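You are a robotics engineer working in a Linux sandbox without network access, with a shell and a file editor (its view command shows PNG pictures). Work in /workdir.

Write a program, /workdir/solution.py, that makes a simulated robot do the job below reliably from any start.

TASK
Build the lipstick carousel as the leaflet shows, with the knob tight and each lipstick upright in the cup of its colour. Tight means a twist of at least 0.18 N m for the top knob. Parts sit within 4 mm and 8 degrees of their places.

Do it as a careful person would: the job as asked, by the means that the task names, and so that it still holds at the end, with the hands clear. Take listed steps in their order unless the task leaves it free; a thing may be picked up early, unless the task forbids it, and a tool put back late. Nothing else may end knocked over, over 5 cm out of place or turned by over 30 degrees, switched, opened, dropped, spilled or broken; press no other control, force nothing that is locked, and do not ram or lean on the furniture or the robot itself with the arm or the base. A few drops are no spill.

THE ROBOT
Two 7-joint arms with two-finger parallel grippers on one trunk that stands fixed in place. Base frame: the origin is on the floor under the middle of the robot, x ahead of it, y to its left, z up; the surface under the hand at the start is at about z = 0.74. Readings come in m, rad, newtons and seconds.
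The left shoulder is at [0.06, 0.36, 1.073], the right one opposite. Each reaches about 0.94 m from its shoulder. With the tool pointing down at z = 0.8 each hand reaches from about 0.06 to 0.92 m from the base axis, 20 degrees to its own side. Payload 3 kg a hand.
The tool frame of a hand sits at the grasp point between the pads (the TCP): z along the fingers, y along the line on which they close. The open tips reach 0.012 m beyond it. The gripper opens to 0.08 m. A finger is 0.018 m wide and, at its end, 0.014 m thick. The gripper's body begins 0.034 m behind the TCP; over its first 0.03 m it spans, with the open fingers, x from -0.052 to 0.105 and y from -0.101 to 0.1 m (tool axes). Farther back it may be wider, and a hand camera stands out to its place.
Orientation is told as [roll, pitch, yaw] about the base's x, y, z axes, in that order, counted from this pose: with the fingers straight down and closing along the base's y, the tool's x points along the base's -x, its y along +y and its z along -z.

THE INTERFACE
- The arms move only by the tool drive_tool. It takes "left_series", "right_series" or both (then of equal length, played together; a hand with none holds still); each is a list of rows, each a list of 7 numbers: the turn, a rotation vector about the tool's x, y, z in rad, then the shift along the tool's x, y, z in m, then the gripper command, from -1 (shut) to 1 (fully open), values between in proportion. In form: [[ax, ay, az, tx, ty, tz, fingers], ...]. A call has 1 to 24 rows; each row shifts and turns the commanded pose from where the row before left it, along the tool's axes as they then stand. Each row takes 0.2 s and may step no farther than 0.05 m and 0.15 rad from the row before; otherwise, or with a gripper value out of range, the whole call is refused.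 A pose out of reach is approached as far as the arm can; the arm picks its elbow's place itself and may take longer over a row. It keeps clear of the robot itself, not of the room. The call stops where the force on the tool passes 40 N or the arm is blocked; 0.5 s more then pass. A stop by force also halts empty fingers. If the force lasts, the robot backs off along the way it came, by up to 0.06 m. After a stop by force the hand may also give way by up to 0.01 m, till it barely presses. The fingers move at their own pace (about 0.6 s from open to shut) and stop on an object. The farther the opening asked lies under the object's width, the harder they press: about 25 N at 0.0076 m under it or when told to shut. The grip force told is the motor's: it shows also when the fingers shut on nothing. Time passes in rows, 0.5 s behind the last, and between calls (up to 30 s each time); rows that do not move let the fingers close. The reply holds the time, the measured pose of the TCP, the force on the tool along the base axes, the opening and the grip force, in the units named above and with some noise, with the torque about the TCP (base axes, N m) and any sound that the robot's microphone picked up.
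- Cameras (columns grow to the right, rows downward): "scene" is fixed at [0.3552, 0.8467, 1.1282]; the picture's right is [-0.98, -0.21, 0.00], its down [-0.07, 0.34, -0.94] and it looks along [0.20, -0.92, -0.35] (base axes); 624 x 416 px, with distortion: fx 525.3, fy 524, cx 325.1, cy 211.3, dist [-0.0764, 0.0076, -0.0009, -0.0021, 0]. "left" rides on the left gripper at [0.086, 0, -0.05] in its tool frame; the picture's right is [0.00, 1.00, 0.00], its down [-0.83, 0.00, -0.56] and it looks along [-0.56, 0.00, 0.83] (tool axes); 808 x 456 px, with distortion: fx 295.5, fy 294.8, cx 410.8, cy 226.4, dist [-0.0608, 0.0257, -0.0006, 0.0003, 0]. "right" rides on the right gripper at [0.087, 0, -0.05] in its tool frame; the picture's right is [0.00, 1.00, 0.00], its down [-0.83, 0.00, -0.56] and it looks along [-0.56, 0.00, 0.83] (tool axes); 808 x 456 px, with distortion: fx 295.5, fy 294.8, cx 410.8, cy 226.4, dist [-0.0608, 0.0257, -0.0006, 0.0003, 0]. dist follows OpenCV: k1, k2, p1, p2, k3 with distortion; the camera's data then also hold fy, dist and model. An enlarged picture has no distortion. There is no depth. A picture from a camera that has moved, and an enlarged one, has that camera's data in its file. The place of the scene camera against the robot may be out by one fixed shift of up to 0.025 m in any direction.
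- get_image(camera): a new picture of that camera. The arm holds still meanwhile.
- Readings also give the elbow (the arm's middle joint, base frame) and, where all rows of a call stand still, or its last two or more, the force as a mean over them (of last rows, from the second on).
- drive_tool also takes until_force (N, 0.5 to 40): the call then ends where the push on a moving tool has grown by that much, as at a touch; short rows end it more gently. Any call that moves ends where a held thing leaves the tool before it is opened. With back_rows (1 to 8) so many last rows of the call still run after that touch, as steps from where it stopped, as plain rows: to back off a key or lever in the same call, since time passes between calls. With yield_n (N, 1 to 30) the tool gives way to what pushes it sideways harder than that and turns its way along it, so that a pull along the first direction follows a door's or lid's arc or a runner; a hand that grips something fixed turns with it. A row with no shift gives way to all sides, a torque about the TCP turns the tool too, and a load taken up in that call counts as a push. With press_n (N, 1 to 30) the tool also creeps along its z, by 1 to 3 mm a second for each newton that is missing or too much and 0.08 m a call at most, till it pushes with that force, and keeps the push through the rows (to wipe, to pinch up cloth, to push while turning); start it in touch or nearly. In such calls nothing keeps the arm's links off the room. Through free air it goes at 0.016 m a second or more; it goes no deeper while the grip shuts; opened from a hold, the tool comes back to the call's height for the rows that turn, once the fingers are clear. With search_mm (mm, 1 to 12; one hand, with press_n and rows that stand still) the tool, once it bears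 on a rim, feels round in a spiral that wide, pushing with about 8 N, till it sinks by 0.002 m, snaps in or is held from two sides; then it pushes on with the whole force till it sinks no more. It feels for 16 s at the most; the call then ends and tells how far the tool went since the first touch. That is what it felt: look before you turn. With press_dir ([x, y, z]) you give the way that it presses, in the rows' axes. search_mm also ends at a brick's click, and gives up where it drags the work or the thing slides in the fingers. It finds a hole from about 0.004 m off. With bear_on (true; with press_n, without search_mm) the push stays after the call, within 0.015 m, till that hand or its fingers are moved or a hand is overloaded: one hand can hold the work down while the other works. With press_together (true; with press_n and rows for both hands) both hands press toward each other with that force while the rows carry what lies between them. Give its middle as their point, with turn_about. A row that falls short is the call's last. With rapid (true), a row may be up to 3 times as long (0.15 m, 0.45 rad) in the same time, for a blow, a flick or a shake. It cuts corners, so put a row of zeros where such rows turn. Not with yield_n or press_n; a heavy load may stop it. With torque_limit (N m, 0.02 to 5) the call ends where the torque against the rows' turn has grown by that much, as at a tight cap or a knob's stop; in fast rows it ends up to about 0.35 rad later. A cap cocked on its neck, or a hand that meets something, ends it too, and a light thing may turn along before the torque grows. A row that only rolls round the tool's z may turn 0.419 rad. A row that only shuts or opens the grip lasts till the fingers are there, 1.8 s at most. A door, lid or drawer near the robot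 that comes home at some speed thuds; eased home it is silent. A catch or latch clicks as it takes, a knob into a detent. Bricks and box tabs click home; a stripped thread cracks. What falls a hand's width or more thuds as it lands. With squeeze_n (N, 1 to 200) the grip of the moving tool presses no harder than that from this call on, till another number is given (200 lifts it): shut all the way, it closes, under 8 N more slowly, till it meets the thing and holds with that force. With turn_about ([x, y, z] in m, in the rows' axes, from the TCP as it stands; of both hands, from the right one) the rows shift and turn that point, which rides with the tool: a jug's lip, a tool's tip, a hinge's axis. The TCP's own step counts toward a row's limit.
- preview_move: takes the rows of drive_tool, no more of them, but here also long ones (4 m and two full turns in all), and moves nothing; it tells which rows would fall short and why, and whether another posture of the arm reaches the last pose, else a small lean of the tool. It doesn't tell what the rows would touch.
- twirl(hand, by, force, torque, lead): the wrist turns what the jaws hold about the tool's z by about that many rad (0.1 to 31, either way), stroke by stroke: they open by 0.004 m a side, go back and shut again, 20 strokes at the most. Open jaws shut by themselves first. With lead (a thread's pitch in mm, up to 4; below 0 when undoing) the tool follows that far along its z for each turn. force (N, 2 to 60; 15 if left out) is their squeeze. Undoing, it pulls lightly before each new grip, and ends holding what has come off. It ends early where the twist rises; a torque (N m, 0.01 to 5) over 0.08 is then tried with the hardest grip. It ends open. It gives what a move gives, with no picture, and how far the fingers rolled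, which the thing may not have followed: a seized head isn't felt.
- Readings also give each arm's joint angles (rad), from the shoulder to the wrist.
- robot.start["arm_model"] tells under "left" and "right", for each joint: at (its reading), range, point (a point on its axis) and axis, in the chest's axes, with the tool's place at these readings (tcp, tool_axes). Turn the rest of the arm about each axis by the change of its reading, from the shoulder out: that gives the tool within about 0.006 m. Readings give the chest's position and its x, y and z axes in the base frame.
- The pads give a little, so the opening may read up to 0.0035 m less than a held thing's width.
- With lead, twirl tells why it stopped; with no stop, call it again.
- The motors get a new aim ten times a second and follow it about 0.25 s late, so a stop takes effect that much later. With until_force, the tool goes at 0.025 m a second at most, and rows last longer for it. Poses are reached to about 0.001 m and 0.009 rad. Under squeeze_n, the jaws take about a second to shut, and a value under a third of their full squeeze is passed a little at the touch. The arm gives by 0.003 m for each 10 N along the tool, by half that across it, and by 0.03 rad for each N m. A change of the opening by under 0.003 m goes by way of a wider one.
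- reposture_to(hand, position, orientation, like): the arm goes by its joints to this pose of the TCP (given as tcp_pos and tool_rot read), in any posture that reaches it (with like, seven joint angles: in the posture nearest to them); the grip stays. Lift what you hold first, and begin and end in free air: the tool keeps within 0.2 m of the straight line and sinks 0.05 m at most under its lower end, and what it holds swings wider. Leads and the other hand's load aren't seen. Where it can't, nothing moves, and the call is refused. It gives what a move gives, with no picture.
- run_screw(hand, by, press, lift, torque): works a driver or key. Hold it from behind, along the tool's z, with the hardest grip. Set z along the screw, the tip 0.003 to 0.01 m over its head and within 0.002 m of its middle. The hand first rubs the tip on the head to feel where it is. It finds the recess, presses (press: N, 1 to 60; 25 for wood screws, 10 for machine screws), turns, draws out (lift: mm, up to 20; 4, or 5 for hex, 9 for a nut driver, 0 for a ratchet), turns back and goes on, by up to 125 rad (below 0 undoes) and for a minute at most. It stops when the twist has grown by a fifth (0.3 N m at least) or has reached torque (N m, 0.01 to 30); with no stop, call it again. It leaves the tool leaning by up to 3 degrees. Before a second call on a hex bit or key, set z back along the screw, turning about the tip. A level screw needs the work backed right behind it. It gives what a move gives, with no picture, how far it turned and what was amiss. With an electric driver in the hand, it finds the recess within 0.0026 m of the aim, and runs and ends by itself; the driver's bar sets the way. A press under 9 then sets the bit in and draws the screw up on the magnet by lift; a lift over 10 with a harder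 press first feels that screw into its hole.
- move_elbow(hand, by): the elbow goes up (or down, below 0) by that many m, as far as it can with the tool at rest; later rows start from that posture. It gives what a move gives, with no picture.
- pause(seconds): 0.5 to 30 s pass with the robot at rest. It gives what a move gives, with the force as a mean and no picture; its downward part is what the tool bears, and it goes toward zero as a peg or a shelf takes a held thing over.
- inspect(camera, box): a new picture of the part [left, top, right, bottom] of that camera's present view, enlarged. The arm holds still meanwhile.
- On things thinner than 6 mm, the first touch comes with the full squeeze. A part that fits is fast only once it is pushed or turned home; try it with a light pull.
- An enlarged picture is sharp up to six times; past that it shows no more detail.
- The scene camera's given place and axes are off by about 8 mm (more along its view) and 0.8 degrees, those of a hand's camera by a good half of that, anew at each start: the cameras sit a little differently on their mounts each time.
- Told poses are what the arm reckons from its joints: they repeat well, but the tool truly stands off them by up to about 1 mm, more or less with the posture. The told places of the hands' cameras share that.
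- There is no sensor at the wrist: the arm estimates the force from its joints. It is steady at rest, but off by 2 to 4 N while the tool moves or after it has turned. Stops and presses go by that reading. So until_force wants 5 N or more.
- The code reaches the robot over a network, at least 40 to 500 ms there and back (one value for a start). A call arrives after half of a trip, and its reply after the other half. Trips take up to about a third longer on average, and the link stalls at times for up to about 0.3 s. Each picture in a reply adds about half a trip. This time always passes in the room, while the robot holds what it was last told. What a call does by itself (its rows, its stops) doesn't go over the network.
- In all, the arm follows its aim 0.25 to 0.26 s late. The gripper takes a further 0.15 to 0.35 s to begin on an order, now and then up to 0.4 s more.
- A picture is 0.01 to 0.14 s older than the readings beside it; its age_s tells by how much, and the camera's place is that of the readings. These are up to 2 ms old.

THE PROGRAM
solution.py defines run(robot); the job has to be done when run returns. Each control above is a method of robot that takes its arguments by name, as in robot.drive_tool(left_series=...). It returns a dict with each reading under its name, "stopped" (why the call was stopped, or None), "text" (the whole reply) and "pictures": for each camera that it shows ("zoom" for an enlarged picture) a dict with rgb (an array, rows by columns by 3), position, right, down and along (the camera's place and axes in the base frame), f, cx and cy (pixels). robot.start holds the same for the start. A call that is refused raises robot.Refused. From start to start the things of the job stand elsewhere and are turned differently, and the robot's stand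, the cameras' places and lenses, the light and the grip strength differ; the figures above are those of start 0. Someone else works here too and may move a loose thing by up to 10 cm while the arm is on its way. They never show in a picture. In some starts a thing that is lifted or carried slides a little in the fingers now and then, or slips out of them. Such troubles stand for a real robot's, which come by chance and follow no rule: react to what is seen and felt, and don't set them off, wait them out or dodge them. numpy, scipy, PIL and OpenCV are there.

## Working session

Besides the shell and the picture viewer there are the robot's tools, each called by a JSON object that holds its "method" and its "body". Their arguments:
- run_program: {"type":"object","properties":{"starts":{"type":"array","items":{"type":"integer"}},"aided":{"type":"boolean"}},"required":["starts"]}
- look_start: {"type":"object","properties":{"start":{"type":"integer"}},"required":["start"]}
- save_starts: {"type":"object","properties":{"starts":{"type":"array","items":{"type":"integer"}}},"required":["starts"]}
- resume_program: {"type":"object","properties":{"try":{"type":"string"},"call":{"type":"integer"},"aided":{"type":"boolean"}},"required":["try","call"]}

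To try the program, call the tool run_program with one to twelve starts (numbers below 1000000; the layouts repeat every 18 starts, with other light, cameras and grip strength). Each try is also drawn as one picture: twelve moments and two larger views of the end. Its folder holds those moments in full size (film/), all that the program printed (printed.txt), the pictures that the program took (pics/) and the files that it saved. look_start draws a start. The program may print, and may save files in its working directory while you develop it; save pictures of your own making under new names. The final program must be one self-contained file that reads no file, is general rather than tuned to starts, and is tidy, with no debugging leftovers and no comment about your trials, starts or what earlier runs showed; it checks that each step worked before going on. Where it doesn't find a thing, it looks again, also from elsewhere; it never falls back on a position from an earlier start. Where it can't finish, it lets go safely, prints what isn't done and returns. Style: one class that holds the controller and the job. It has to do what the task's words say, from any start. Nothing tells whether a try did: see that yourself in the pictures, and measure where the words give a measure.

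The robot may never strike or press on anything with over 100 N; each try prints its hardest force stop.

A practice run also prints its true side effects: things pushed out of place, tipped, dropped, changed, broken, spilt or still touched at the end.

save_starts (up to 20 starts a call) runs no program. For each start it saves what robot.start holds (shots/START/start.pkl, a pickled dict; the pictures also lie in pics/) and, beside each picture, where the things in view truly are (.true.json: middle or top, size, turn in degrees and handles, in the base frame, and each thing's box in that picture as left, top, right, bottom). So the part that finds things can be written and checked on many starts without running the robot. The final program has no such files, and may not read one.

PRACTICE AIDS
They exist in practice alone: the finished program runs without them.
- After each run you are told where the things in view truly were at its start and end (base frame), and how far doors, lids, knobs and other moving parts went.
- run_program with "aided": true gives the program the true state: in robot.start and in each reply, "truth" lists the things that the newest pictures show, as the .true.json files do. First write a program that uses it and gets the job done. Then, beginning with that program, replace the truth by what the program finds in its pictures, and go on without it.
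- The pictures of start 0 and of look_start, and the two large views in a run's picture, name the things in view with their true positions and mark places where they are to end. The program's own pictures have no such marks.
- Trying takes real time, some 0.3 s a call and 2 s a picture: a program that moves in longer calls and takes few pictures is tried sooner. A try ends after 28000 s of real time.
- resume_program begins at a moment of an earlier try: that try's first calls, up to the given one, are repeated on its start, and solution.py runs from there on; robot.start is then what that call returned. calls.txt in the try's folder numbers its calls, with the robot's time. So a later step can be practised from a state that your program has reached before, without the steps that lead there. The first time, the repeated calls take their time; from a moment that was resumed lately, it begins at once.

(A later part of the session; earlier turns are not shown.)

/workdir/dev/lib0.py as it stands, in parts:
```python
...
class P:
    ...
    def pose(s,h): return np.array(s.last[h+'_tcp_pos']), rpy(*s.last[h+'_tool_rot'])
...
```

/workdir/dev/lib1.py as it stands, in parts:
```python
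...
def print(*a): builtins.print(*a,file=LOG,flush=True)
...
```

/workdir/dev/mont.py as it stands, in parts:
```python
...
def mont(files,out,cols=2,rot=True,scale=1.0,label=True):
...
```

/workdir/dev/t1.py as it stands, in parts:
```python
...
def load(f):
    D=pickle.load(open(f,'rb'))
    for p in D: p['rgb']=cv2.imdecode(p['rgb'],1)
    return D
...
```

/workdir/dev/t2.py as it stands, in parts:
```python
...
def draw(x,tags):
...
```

View /workdir/my/a.png

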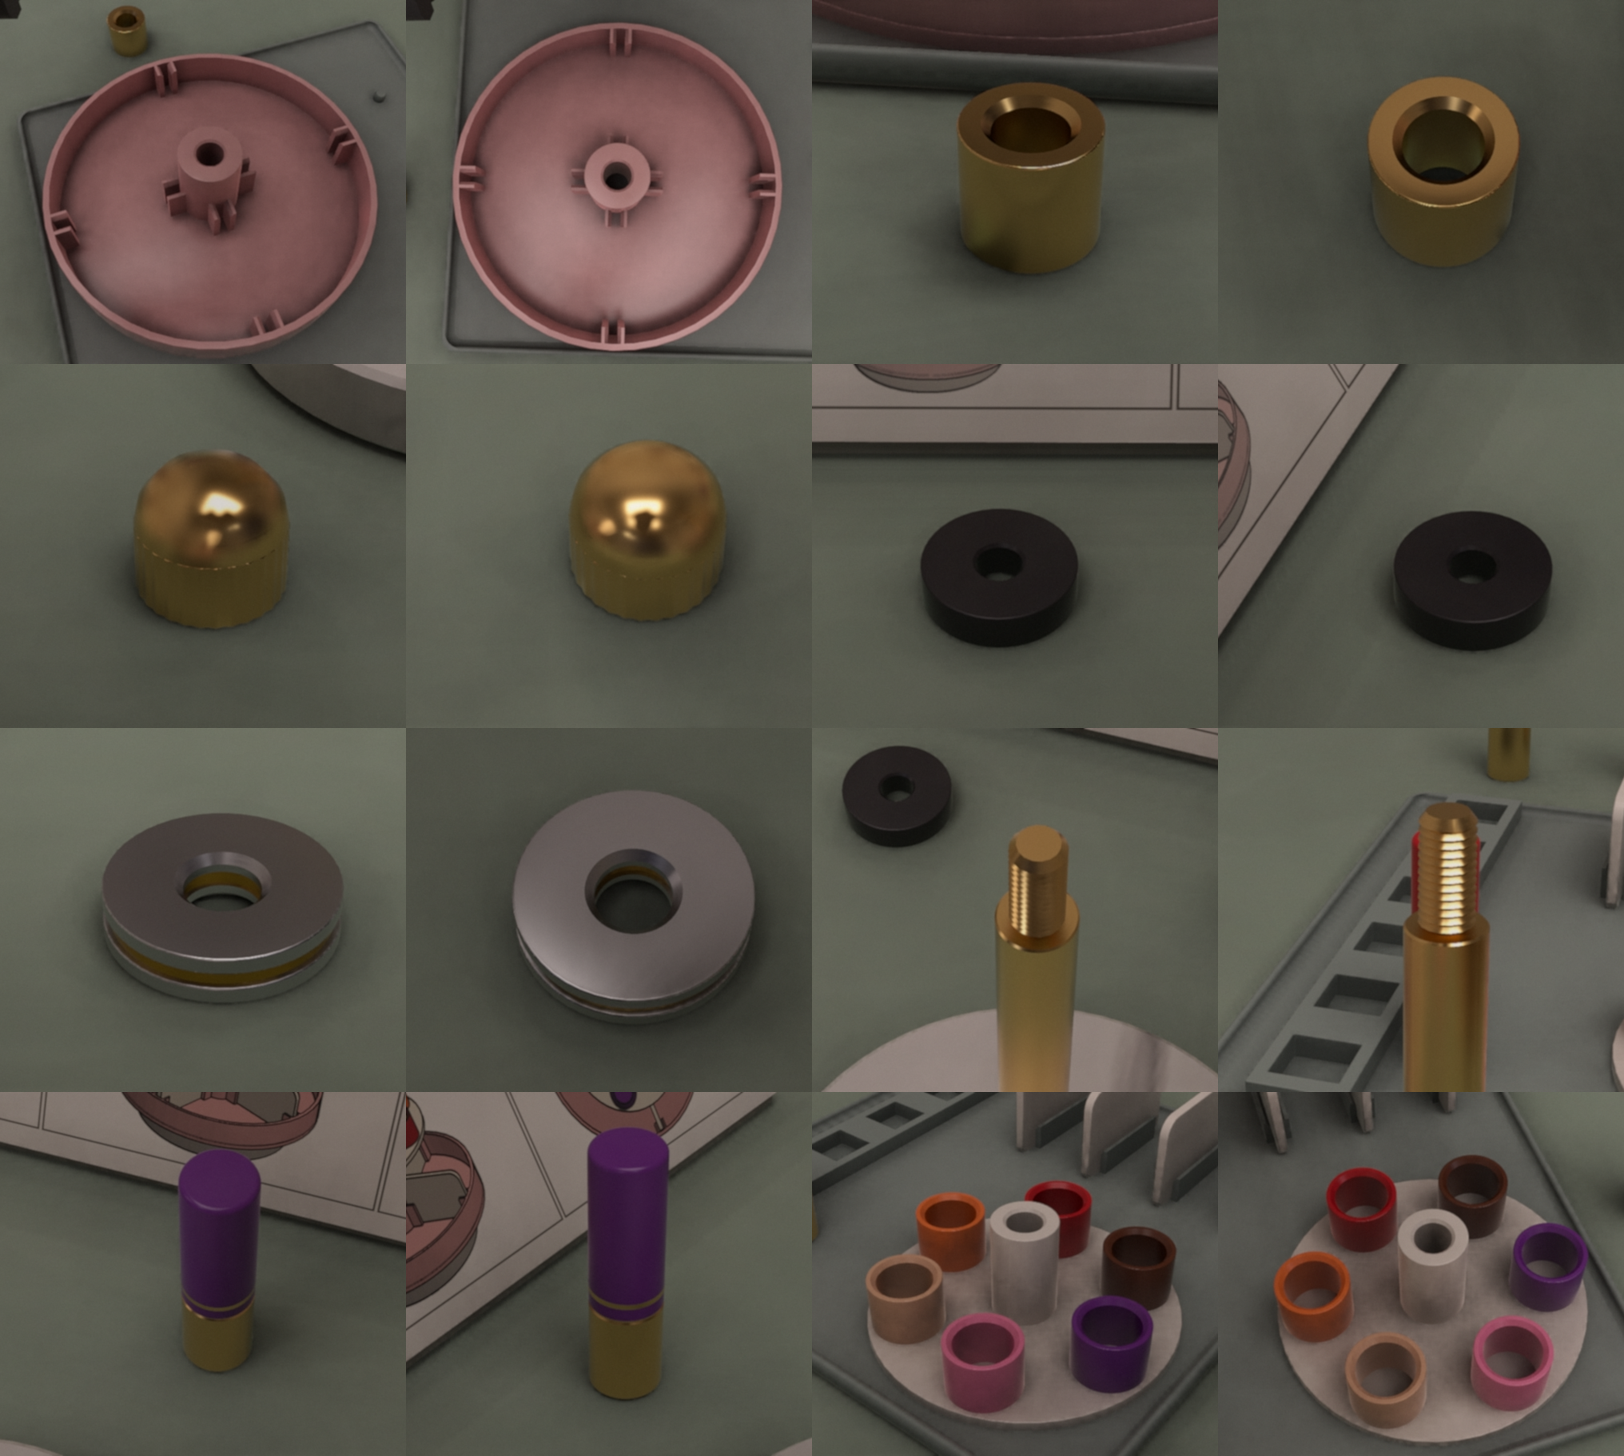

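```bash
cd /workdir && python3 - <<'E'
import pickle
D=pickle.load(open('runs/010_start1005/D.pkl','rb'))
print({t['name']:t for p in D for t in p['truth'] if 'lipstick' not in t['name']}.values())
E
sed -i "s/{'carousel base':'base',/{'carousel base':'base','black collar':'washer','top knob':'knob',/" dev/util.py; python3 dev/c1.py | grep 1005
cat > dev/c2.py <<'E'
from util import *
arms,V,T=load('runs/006_start18/D.pkl')
T+=[Record(name='washer',shape=MODELS['washer'],pose=pose([0.759,0.019,0.74])),Record(name='knob',shape=MODELS['knob'],pose=pose([0.669,0.052,0.74])),Record(name='leaflet',shape=MODELS['leaflet'],pose=pose([0.79,-0.018,0.75]))]
big=[t for t in T if 'turntable' in t.name or t.name=='base']
sl=lambda t:[.005,.005,.0003 if t.name=='base' else .003,0,0,.05 if t.shape.period else 0]
fit(big,V,T,[sl(t) for t in big],0.015,list(arms.values()))
fit(T[:-1],V,T,[sl(t) for t in T[:-1]],0.004,list(arms.values()))
fit(T[-1:],V,T,[[.02,.02,.02,.02,.1,.1]],0.02)
print(*[(np.r_[a.mount_error[:3,3],turn_of(a.mount_error),a.shift]*1000).round(1) for a in arms.values()])
print(T[-1].pose[:3,3],turn_of(T[-1].pose))
ims=[draw(v,T)[:,150:-150] for t in ('pink','sleeve','knob','base','bearing','post','lip','cream') for v in [q for q in V if q.tag==t][:1]]
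mont(ims,'my/a.png',4,1,1)
mont([draw(v,T) for v in V if v.tag=='survey'][:4],'my/b.png',2,1,1)
E
python3 dev/c2.py
```

```text
dict_values([{'name': 'carousel base', 'centre': [0.292, -0.098, 0.822], 'size': [0.124, 0.124, 0.164], 'yaw': -106.0, 'tilt': 0, 'foot_top_z': [0.74, 0.904]}, {'name': 'divider', 'centre': [0.457, -0.38, 0.766], 'size': [0.062, 0.004, 0.042], 'yaw': -90.0, 'tilt': 0, 'foot_top_z': [0.745, 0.787]}, {'name': 'thrust bearing', 'centre': [0.531, 0.015, 0.744], 'size': [0.039, 0.039, 0.009], 'yaw': 136.0, 'tilt': 0, 'foot_top_z': [0.74, 0.749]}, {'name': 'large pink turntable', 'centre': [0.422, 0.302, 0.768], 'size': [0.163, 0.163, 0.046], 'yaw': -87.0, 'tilt': 0, 'foot_top_z': [0.745, 0.791]}, {'name': 'spacer sleeve', 'centre': [0.671, 0.194, 0.751], 'size': [0.023, 0.023, 0.022], 'yaw': 177.0, 'tilt': 0, 'foot_top_z': [0.74, 0.762]}, {'name': 'small cream turntable', 'centre': [0.378, -0.49, 0.761], 'size': [0.114, 0.114, 0.042], 'yaw': 6.0, 'tilt': 0, 'foot_top_z': [0.74, 0.782]}, {'name': 'black collar', 'centre': [0.286, 0.226, 0.744], 'size': [0.029, 0.029, 0.008], 'yaw': -31.0, 'tilt': 0, 'foot_top_z': [0.74, 0.748]}])
1005 1.9 [-0.7  0.9  1.3 -0.   5.  -1.8  0.8  1.3  0.5] [ 1.5  0.8  0.8 -1.  -1.3 -8.1 -0.7 -0.7 -1.1] [-0.9 -1.3 -0.2] [0.3 0.6 0.4]Traceback (most recent call last):
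  File "/workdir/dev/c2.py", line 2, in <module>
    arms,V,T=load('runs/006_start18/D.pkl')
             ~~~~^^^^^^^^^^^^^^^^^^^^^^^^^^
  File "/workdir/dev/util.py", line 20, in load
    for t in p['truth'] or []: T[t['name'],tuple(np.round(t['centre'],2))]=t
             ~^^^^^^^^^
KeyError: 'truth'
```

View /workdir/my/a.png

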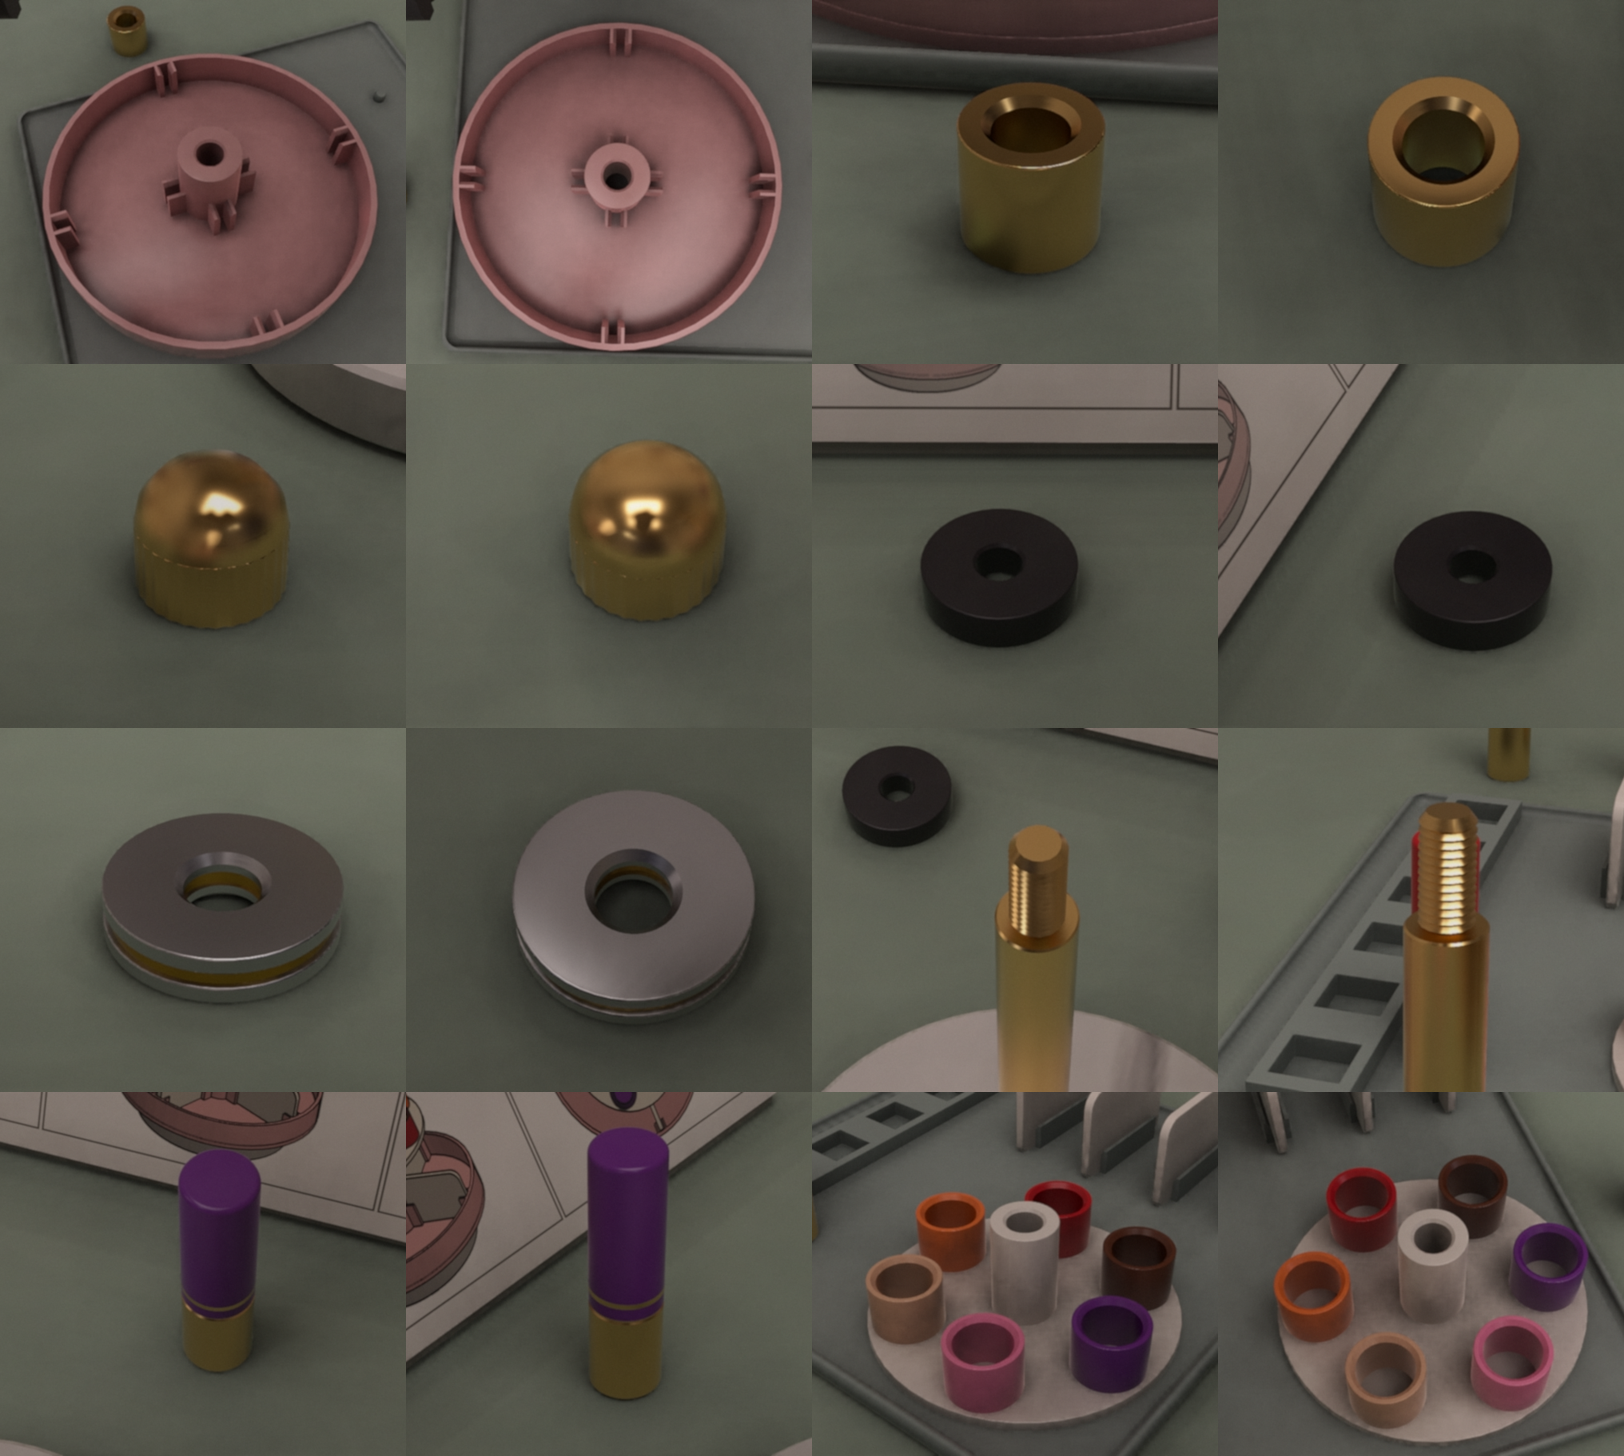

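```bash
cd /workdir && sed -i "s/p\['truth'\] or/p.get('truth') or/" dev/util.py && sed -i "s|^T+=|T=load('runs/011_start108/D.pkl')[2]\nT+=|" dev/c2.py && python3 dev/c2.py
```

```text
[ 2.3 -1.5  0.   1.7  6.3 -3.1 -0.6  1.5  1. ] [ 3.  -1.5 -4.5 -1.9 -3.2 -5.1 -0.2 -0.9 -0.6]
[ 0.799 -0.017  0.745] [-0.001  0.002  0.002]
```

View /workdir/my/a.png

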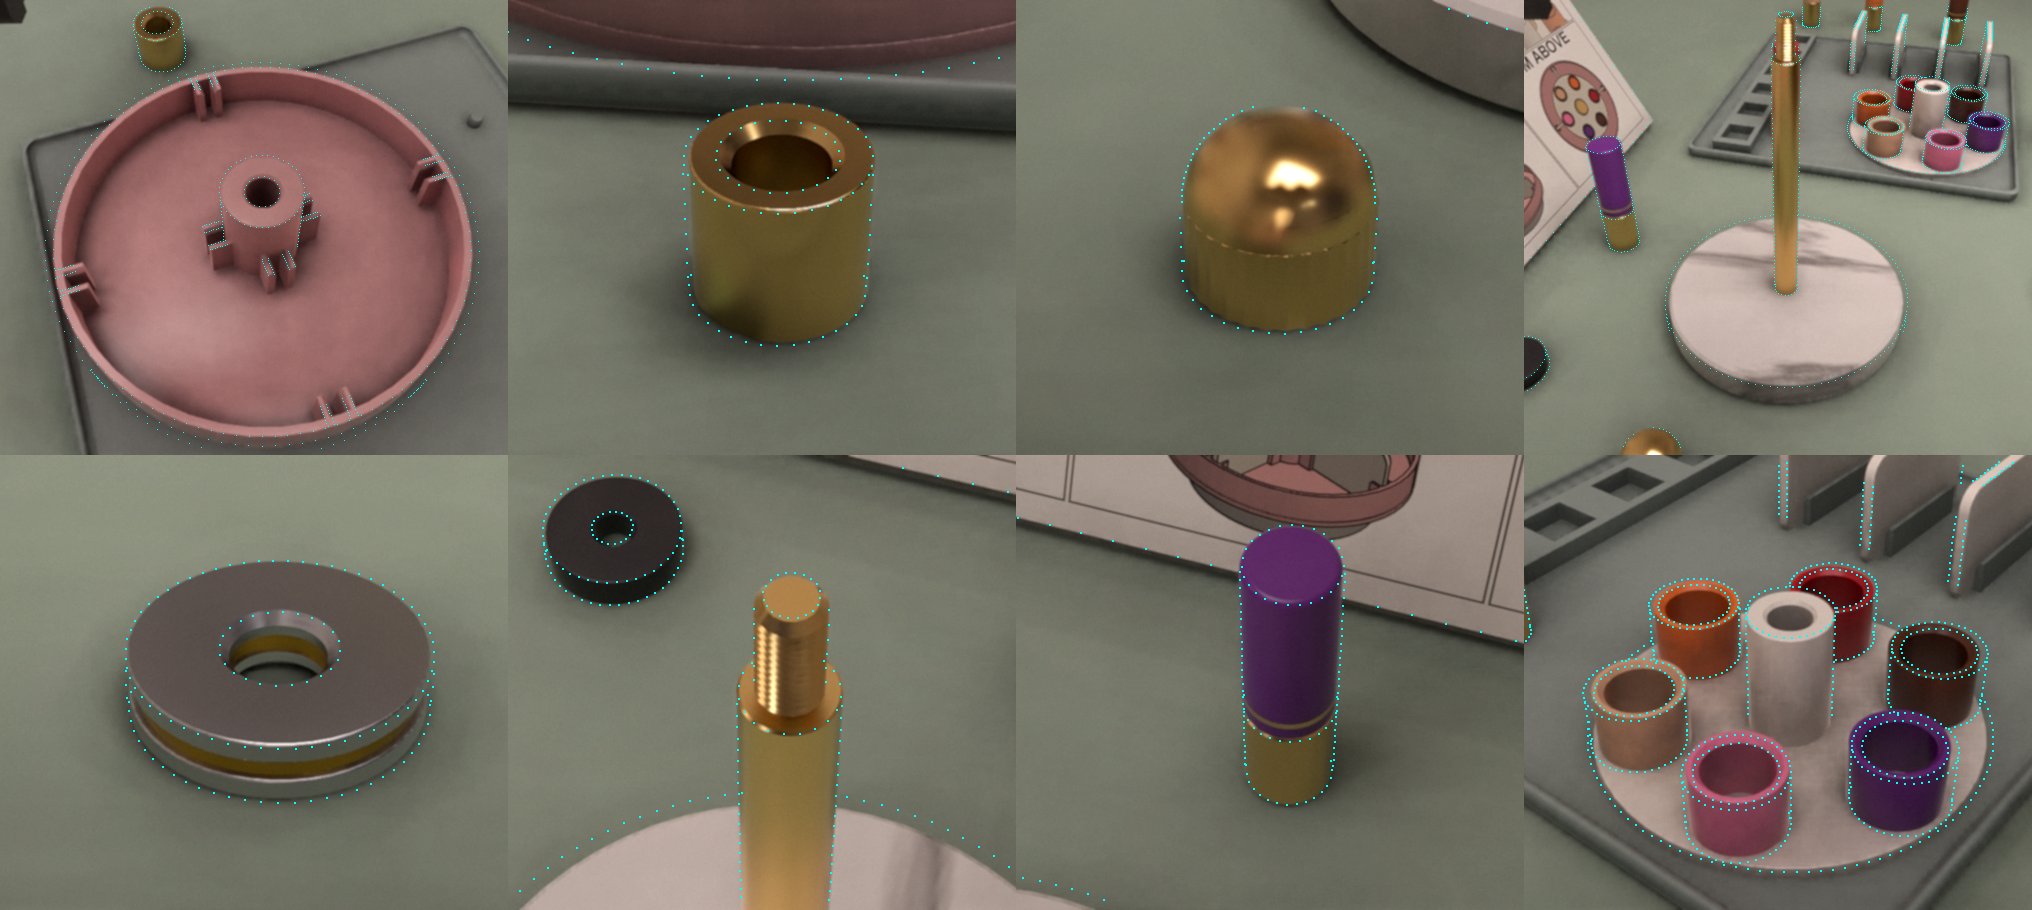

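View /workdir/my/b.png

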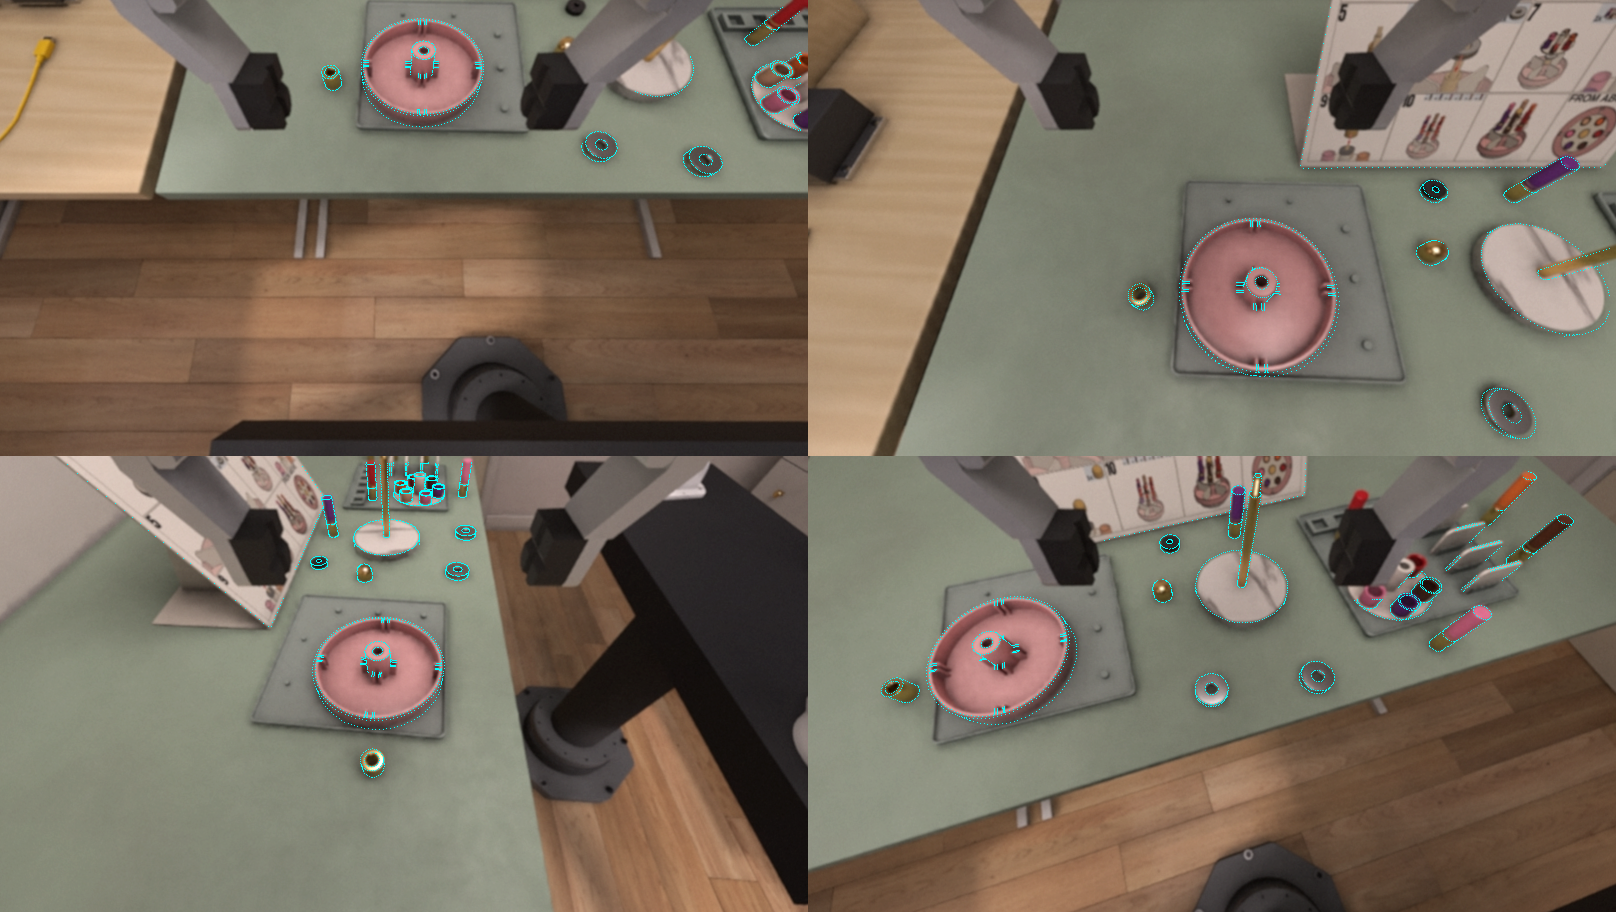

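```bash
cd /workdir && python3 - <<'E'
s=open('src/10_shapes.py').read()
a=s.index('def slot_ribs'); b=s.index('def gripper')
s=s[:a]+'''def slot_ribs():
    for quarter, side, (inner, outer) in product(range(4), (-1, 1), ((15, 23), (71, 79))):
        frame = spin(quarter * TURN / 4)
        yield box(*carried(frame, [(inner, 2.8 * side, 3), (outer, 5.3 * side, 22)]).T)
        yield line(*carried(frame, [(inner, 5.3 * side, 22), (outer, 5.3 * side, 22)]), 1)
        yield line(*carried(frame, [(inner, 2.8 * side, 21), (outer, 2.8 * side, 21)]), 1)


def cup_place(shade):
    return carried(spin(SHADES.index(shade) * TURN / 6), (43, 0, 3))


def cups():
    for shade in SHADES:
        x, y, floor = cup_place(shade)
        yield from (tube(shade, 13.3, floor, 22, 10.5, x, y), ring(13.3, 22, x, y),
                    ring(13.3, floor, x, y), ring(10.5, 20.8, x, y))


def lipstick(shade):
    return model(tube("brass", 9.2, 0, 26), tube(shade, 9.5, 26, 72),
                 ring(9.1, 0.2), ring(9.5, 26), ring(9.1, 71.6))


def leaflet():
    slope, side, length = 0.523, 210, 297
    corners = carried(pose(turn=(0, slope, 0)),
                      [(0, -side, 0), (0, side, 0), (0, side, length), (0, -side, length)])
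    return model(box((0, 3), (-side, side), (0, length), "white", slope),
                 *(line(corners[k - 1], corners[k], 8) for k in range(4)), period=TURN)


MODELS = {
    "leaflet": leaflet(),
    "base": model(tube("white", 62, 0, 17), ring(61.7, 16.7),
                  tube("brass", 6, 17, 146), ring(6, 17), ring(5.8, 146),
                  tube("brass", 4, 146, 164), ring(3, 164)),
    "bearing": model(tube("steel", 19.6, 0, 9, 6.5), ring(19.6, 9), ring(19.6, 0), ring(8, 9)),
    "large turntable": model(tube("rose", 81.5, 0, 3, 6.5), tube("rose", 81.5, 0, 22, 79),
                             ring(81.5, 22), ring(79, 22), ring(81.5, 0),
                             tube("rose", 15, 3, 46, 6.5), ring(15, 46), ring(6.5, 45),
                             *slot_ribs(), period=TURN / 4),
    "divider": model(box((-31, 31), (-2, 2), (0, 42), "white"),
                     *(line((-24, y, 42), (24, y, 42)) for y in (-2, 2)),
                     *(line((x, y, 6), (x, y, 34)) for x in (-31, 31) for y in (-2, 2)),
                     period=TURN / 2),
    "sleeve": model(tube("brass", 11.7, 0, 22, 6.5), ring(11.7, 22), ring(11.7, 0), ring(8, 22)),
    "small turntable": model(tube("white", 57, 0, 3, 6.5), ring(57, 3), *cups(),
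                             tube("white", 12, 3, 42, 6.5), ring(12, 42), ring(6.5, 41), period=TURN),
    "washer": model(tube("black", 14.7, 0, 8, 4.5), ring(14.7, 8), ring(14.7, 0), ring(4.5, 8)),
    "knob": model(tube("brass", 12.8, 0, 12), dome("brass", 12.7, 12), ring(12.8, 0)),
    **{shade + " lipstick": lipstick(shade) for shade in SHADES},
}


'''+s[b:]
open('src/10_shapes.py','w').write(s)
E
./build.sh
cat >> dev/util.py <<'E'
def dims(pairs,name):
    "pairs: (thing, view, others); prints corrections of each ring and wall"
    rows=[]; keys={}
    def col(k): return keys.setdefault(k,len(keys))
    for t,v,O in pairs:
        if name not in t.name: continue
        s=edge_offsets(t,v,O,0.001)
        if s is None: continue
        L=carried(inv(t.pose),s.points)*1000; W=s.ways@t.pose[:3,:3]; E=t.shape.edges[:,:3]*1000; C=s.ways@camera_of(v)[:3,:2]
        for X,w,c2,o,n,wt in zip(L,W,C,s.offset*1000,s.noise*1000,s.weight):
            r={col(('t',id(t),k)):w[k] for k in range(3)}; r[col(('t',id(t),3))]=(X[0]*w[1]-X[1]*w[0])/50
            r.update({col(('v',id(t),id(v),k)):c2[k] for k in range(2)})
            d=norm(E-X,axis=1); edge=d.min()<1e-3; T=t.shape.edges[d.argmin(),3:]; c=np.zeros(2); tag=''
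            if t.name=='small turntable':
                for sh in SHADES:
                    q=cup_place(sh)[:2]
                    if norm(X[:2]-q)<15 and (not edge or abs((X[:2]-q)@T[:2])<1e-3): c=q; tag='cup'; r[col(('pitch',0,0,'r'))]=w[:2]@q/norm(q)
            rad=X[:2]-c; R=round(float(norm(rad)),2)
            if t.name=='divider':
                r[col(('y',round(abs(X[1]),2),0,'r'))]=w[1]*np.sign(X[1])
                if abs(T[2])>.5: r[col(('x',round(abs(X[0]),2),0,'r'))]=w[0]*np.sign(X[0])
            elif edge and abs(rad@T[:2])>1e-2:
                k=np.argmin(abs(X[:2])); key=('rib',round(abs(X[k]),2),round(X[2],2)); r[col(key+('r',))]=w[k]*np.sign(X[k]); r[col(key+('z',))]=w[2]
            elif edge:
                key=(tag+'ring',R,round(X[2],2)); r[col(key+('r',))]=w[:2]@rad/R; r[col(key+('z',))]=w[2]
            elif t.name=='knob' and X[2]>t.shape.tubes[0,5]*1000:
                z0=t.shape.tubes[0,5]*1000; q=X-[0,0,z0]; key=('dome',round(norm(q),1),z0); r[col(key+('r',))]=w@q/norm(q); r[col(key+('z',))]=w[2]
            else: r[col((tag+'wall',R,0,'r'))]=w[:2]@rad/R
            rows.append((r,o,n,wt))
    if not rows: return
    import scipy.sparse as sp
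    A=sp.csr_matrix(([x for r in rows for x in r[0].values()],([i for i,r in enumerate(rows) for _ in r[0]],[k for r in rows for k in r[0]])))
    o,n,wt=np.array([r[1:] for r in rows]).T; x=np.zeros(len(keys))
    pr=np.diag([1/{'t':3,'v':.3}.get(k[0],.7)**2 for k in keys])
    for tol in (1,.5,.3,0,0):
        w=.2*wt/n**2/(1+((o-A@x)/np.maximum(1.5*n,tol))**2); H=(A.T@sp.diags(w)@A).toarray()+pr; x=np.linalg.solve(H,A.T@(w*o))
    out=[]
    for k,i in sorted((k,i) for k,i in keys.items() if k[-1]=='r'):
        m=A[:,i].nonzero()[0]; j=keys.get(k[:3]+('z',)); res=(o-A@x)[m]
        out.append(f"{k[0]}({k[1]:g}>{k[1]+x[i]:.2f}"+(f",{k[2]:g}>{k[2]+x[j]:.2f}" if j else '')+f") w{wt[m].mean():.1f} e{np.average(abs(res),weights=w[m]+1e-9):.2f}")
    print(name,len(rows),'; '.join(out))
E
cat > dev/c2.py <<'E'
from util import *
def prep(arms,V):
    T=load('runs/011_start108/D.pkl')[2]
    T+=[Record(name='washer',shape=MODELS['washer'],pose=pose([0.759,0.019,0.74])),Record(name='knob',shape=MODELS['knob'],pose=pose([0.669,0.052,0.74])),Record(name='leaflet',shape=MODELS['leaflet'],pose=pose([0.799,-0.018,0.745]))]
    big=[t for t in T if 'turntable' in t.name or t.name=='base']
    sl=lambda t:[.005,.005,.0003 if t.name=='base' else .003,0,0,.05 if t.shape.period else 0]
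    fit(big,V,T,[sl(t) for t in big],0.015,list(arms.values()))
    fit(T,V,T,[sl(t) for t in T],0.004,list(arms.values()))
    print(*[(np.r_[a.mount_error[:3,3],turn_of(a.mount_error),a.shift]*1000).round(1) for a in arms.values()])
    print([(t.name[:7],round(float(t.pose[2,3])*1000,1)) for t in T])
    return T
arms,V,T=load('runs/006_start18/D.pkl'); T=prep(arms,V)
P=[(t,v,T) for t in T for v in V]
arms2={n:new_arm(n) for n in ('left','right')}; V2=[]
for f in sorted(glob.glob('runs/003_start0/*.pkl')):
    n=f.split('/')[-1][:-4]
    if 'fing' in n or 'leaf' in n: continue
    v=make_view(pickle.load(open(f,'rb')),arms2['right' if n[:3] in('cre','div') else 'left'],0.08); v.tag=n; V2.append(v)
from PIL import Image
for f in glob.glob('runs/002_start0/pics/*t.json'):
    p=json.load(open(f)); p['rgb']=np.array(Image.open(f[:-4]+'png').convert('RGB')); v=make_view(p,arms2[f.split('_')[-1][:-5]],0.08); v.tag='s'; V2.append(v)
T2=prep(arms2,V2); P2=[(t,v,T2) for t in T2 for v in V2]
for n in ('base','bearing','large','divider','sleeve','small','washer','knob','lipstick'): dims(P,n); dims(P2,n)
ims=[draw(v,T2)[:,150:-150] for t in ('pink0hub','pink1rim','pink2rim','base0','div0one','div1one','cream1','cream2') for v in [q for q in V2 if q.tag==t][:1]]
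mont(ims,'my/a.png',4,1,1)
E
grep -n "right\|left" runs/003_start0/solution.py | tail -12 | cut -c1-220; python3 dev/c2.py
```

```text
58:        ('left','pink',[0.621,0.268,0.765],0.09,[(0.22,0,0.0),(0.22,0.3,0.6),(0.22,0.8,0.9)]),
59:        ('left','sleeve',[0.614,0.397,0.751],0.025,[(0.2,0,0.0),(0.2,-0.5,0.6),(0.2,-0.5,1.0)]),
60:        ('left','knob',[0.665,0.055,0.751],0.035,[(0.26,-1.2,0.2),(0.26,-1.2,0.9)]),
61:        ('left','washer',[0.77,0.02,0.745],0.035,[(0.3,-1.2,0.5)]),
62:        ('left','bearing',[0.505,0.031,0.745],0.03,[(0.25,-1.2,0.1),(0.25,-1.2,0.9)]),
63:        ('left','post',[0.641,-0.056,0.89],0.025,[(0.2,-1.2,0.9),(0.2,-0.5,0.6),(0.2,-0.5,0.0)]),
64:        ('left','base',[0.641,-0.056,0.8],0.11,[(0.3,-0.5,0.9)]),
65:        ('right','cream',[0.583,-0.258,0.765],0.065,[(0.24,0,0.0),(0.24,0,0.6),(0.24,0.8,0.9)]),
66:        ('right','div',[0.6,-0.38,0.765],0.08,[(0.24,0,0.0),(0.24,0,0.8),(0.24,1.2,0.8)]),
68:        if n=='cream': s.go('left',[0.5,0.3,1.05],rpy(0,0,0))
77:    s.pic('right','fingers')
78:    s.zoom('right',[200,280,620,456],'fingersz')
[ 2.4 -1.3 -0.   1.4  6.5 -3.8 -0.6  1.1  1.2] [ 3.  -0.9 -5.3 -2.  -3.2 -4.9 -0.1 -0.7 -1.1]
[('base', 740.0), ('divider', 745.2), ('divider', 745.4), ('divider', 744.9), ('divider', 745.0), ('red lip', 744.8), ('orange ', 740.4), ('beige l', 740.3), ('pink li', 740.0), ('purple ', 740.0), ('brown l', 740.4), ('bearing', 740.1), ('large t', 746.1), ('sleeve', 740.2), ('bearing', 739.6), ('small t', 747.1), ('washer', 740.2), ('knob', 740.3), ('leaflet', 745.7)]
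[ 4.5  4.   2.  12.4  1.4 -0.4  0.3  0.9  1.3] [-1.4  6.1  5.5  3.3  0.  -1.2  0.2 -0.6  0.1]
[('base', 739.7), ('divider', 744.6), ('divider', 744.4), ('divider', 744.5), ('divider', 744.5), ('red lip', 744.9), ('orange ', 739.4), ('beige l', 739.5), ('pink li', 740.2), ('purple ', 739.4), ('brown l', 739.2), ('bearing', 740.5), ('large t', 747.8), ('sleeve', 740.7), ('bearing', 739.9), ('small t', 746.8), ('washer', 739.9), ('knob', 740.3), ('leaflet', 745.3)]
base 3023 ring(3>2.99,164>163.66) w0.5 e0.10; ring(5.8>5.86,146>146.34) w0.5 e0.18; ring(6>5.85,17>17.53) w0.7 e0.12; ring(61.7>62.02,16.7>15.99) w0.9 e0.14; wall(4>3.76) w0.7 e0.16; wall(6>5.74) w0.8 e0.16; wall(62>61.80) w0.7 e0.24
base 1301 ring(3>2.96,164>163.80) w0.4 e0.07; ring(5.8>5.89,146>146.45) w0.6 e0.12; ring(6>5.84,17>17.38) w0.7 e0.07; ring(61.7>61.88,16.7>16.05) w0.9 e0.08; wall(4>3.95) w0.6 e0.10; wall(6>5.88) w0.7 e0.11; wall(62>61.80) w0.8 e0.20
bearing 2512 ring(8>7.84,9>9.07) w0.7 e0.21; ring(19.6>19.71,0>0.02) w0.8 e0.20; ring(19.6>19.85,9>8.88) w0.7 e0.11; wall(19.6>19.77) w0.6 e0.16
bearing 715 ring(8>7.99,9>9.07) w0.7 e0.08; ring(19.6>19.79,0>0.02) w0.7 e0.18; ring(19.6>19.75,9>8.91) w0.7 e0.11; wall(19.6>19.68) w0.6 e0.09
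large 7439 rib(2.8>2.38,21>20.82) w0.6 e0.16; rib(5.3>5.58,22>22.61) w0.6 e0.13; ring(6.5>6.34,45>44.17) w0.9 e0.12; ring(15>14.96,46>45.27) w0.7 e0.16; ring(79>78.78,22>22.82) w0.9 e0.13; ring(81.5>81.87,0>-0.56) w0.7 e0.17; ring(81.5>81.94,22>22.77) w0.9 e0.13; wall(15>14.99) w0.6 e0.18; wall(81.5>81.92) w0.9 e0.12
large 3482 rib(2.8>2.37,21>20.77) w0.7 e0.12; rib(5.3>5.49,22>22.63) w0.7 e0.08; ring(6.5>6.45,45>43.96) w0.7 e0.08; ring(15>14.80,46>44.81) w0.4 e0.09; ring(79>78.62,22>22.77) w0.9 e0.07; ring(81.5>81.81,0>0.37) w0.6 e0.16; ring(81.5>81.69,22>22.62) w0.9 e0.07; wall(15>14.98) w0.7 e0.10; wall(81.5>81.80) w0.9 e0.11
divider 2430 x(31>30.65) w0.6 e0.14; y(2>2.04) w0.8 e0.12
divider 1629 x(31>30.94) w0.6 e0.09; y(2>1.97) w0.8 e0.07
sleeve 1360 ring(8>7.97,22>22.18) w0.7 e0.10; ring(11.7>11.82,0>-0.06) w0.6 e0.13; ring(11.7>11.83,22>21.86) w0.7 e0.14; wall(11.7>11.75) w0.7 e0.16
sleeve 628 ring(8>8.01,22>22.07) w0.7 e0.07; ring(11.7>12.04,0>-0.05) w0.6 e0.12; ring(11.7>11.70,22>21.97) w0.8 e0.12; wall(11.7>11.77) w0.6 e0.10
small 8534 cupring(10.5>10.12,20.8>21.43) w0.8 e0.11; cupring(13.3>13.04,3>3.13) w0.7 e0.14; cupring(13.3>13.32,22>22.86) w0.8 e0.12; cupwall(13.3>13.07) w0.7 e0.19; pitch(0>0.04) w0.8 e0.13; ring(6.5>6.39,41>40.25) w0.8 e0.09; ring(12>11.98,42>41.04) w0.7 e0.10; ring(57>57.97,3>2.91) w0.7 e0.11; wall(12>12.11) w0.6 e0.12
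small 5430 cupring(10.5>10.13,20.8>21.34) w0.8 e0.09; cupring(13.3>13.28,3>3.28) w0.7 e0.12; cupring(13.3>13.31,22>22.81) w0.8 e0.10; cupwall(13.3>13.14) w0.8 e0.15; pitch(0>-0.02) w0.8 e0.10; ring(6.5>6.46,41>40.31) w0.7 e0.12; ring(12>11.90,42>41.01) w0.7 e0.07; ring(57>57.85,3>2.87) w0.7 e0.07; wall(12>11.83) w0.7 e0.19
washer 1292 ring(4.5>4.50,8>7.74) w0.6 e0.14; ring(14.7>14.65,0>0.28) w0.9 e0.14; ring(14.7>14.90,8>7.97) w0.8 e0.11; wall(14.7>14.71) w0.9 e0.14
washer 420 ring(4.5>4.43,8>7.87) w0.6 e0.09; ring(14.7>14.75,0>0.26) w0.9 e0.11; ring(14.7>14.93,8>7.86) w0.8 e0.09; wall(14.7>14.80) w0.9 e0.10
knob 621 dome(12.7>13.02,12>11.68) w0.8 e0.12; ring(12.8>12.98,0>0.29) w0.7 e0.18; wall(12.8>13.01) w0.7 e0.10
knob 297 dome(12.7>12.95,12>11.85) w0.7 e0.09; ring(12.8>12.86,0>0.14) w0.6 e0.12; wall(12.8>12.96) w0.5 e0.06
lipstick 5062 ring(9.1>9.27,0.2>0.33) w0.6 e0.18; ring(9.1>9.21,71.6>70.98) w0.7 e0.16; ring(9.5>9.24,26>26.35) w0.5 e0.19; wall(9.2>9.20) w0.5 e0.16; wall(9.5>9.20) w0.8 e0.15
lipstick 2072 ring(9.1>9.33,0.2>0.17) w0.6 e0.17; ring(9.1>9.16,71.6>71.02) w0.7 e0.11; ring(9.5>9.30,26>26.62) w0.6 e0.19; wall(9.2>9.28) w0.5 e0.12; wall(9.5>9.28) w0.8 e0.09
```

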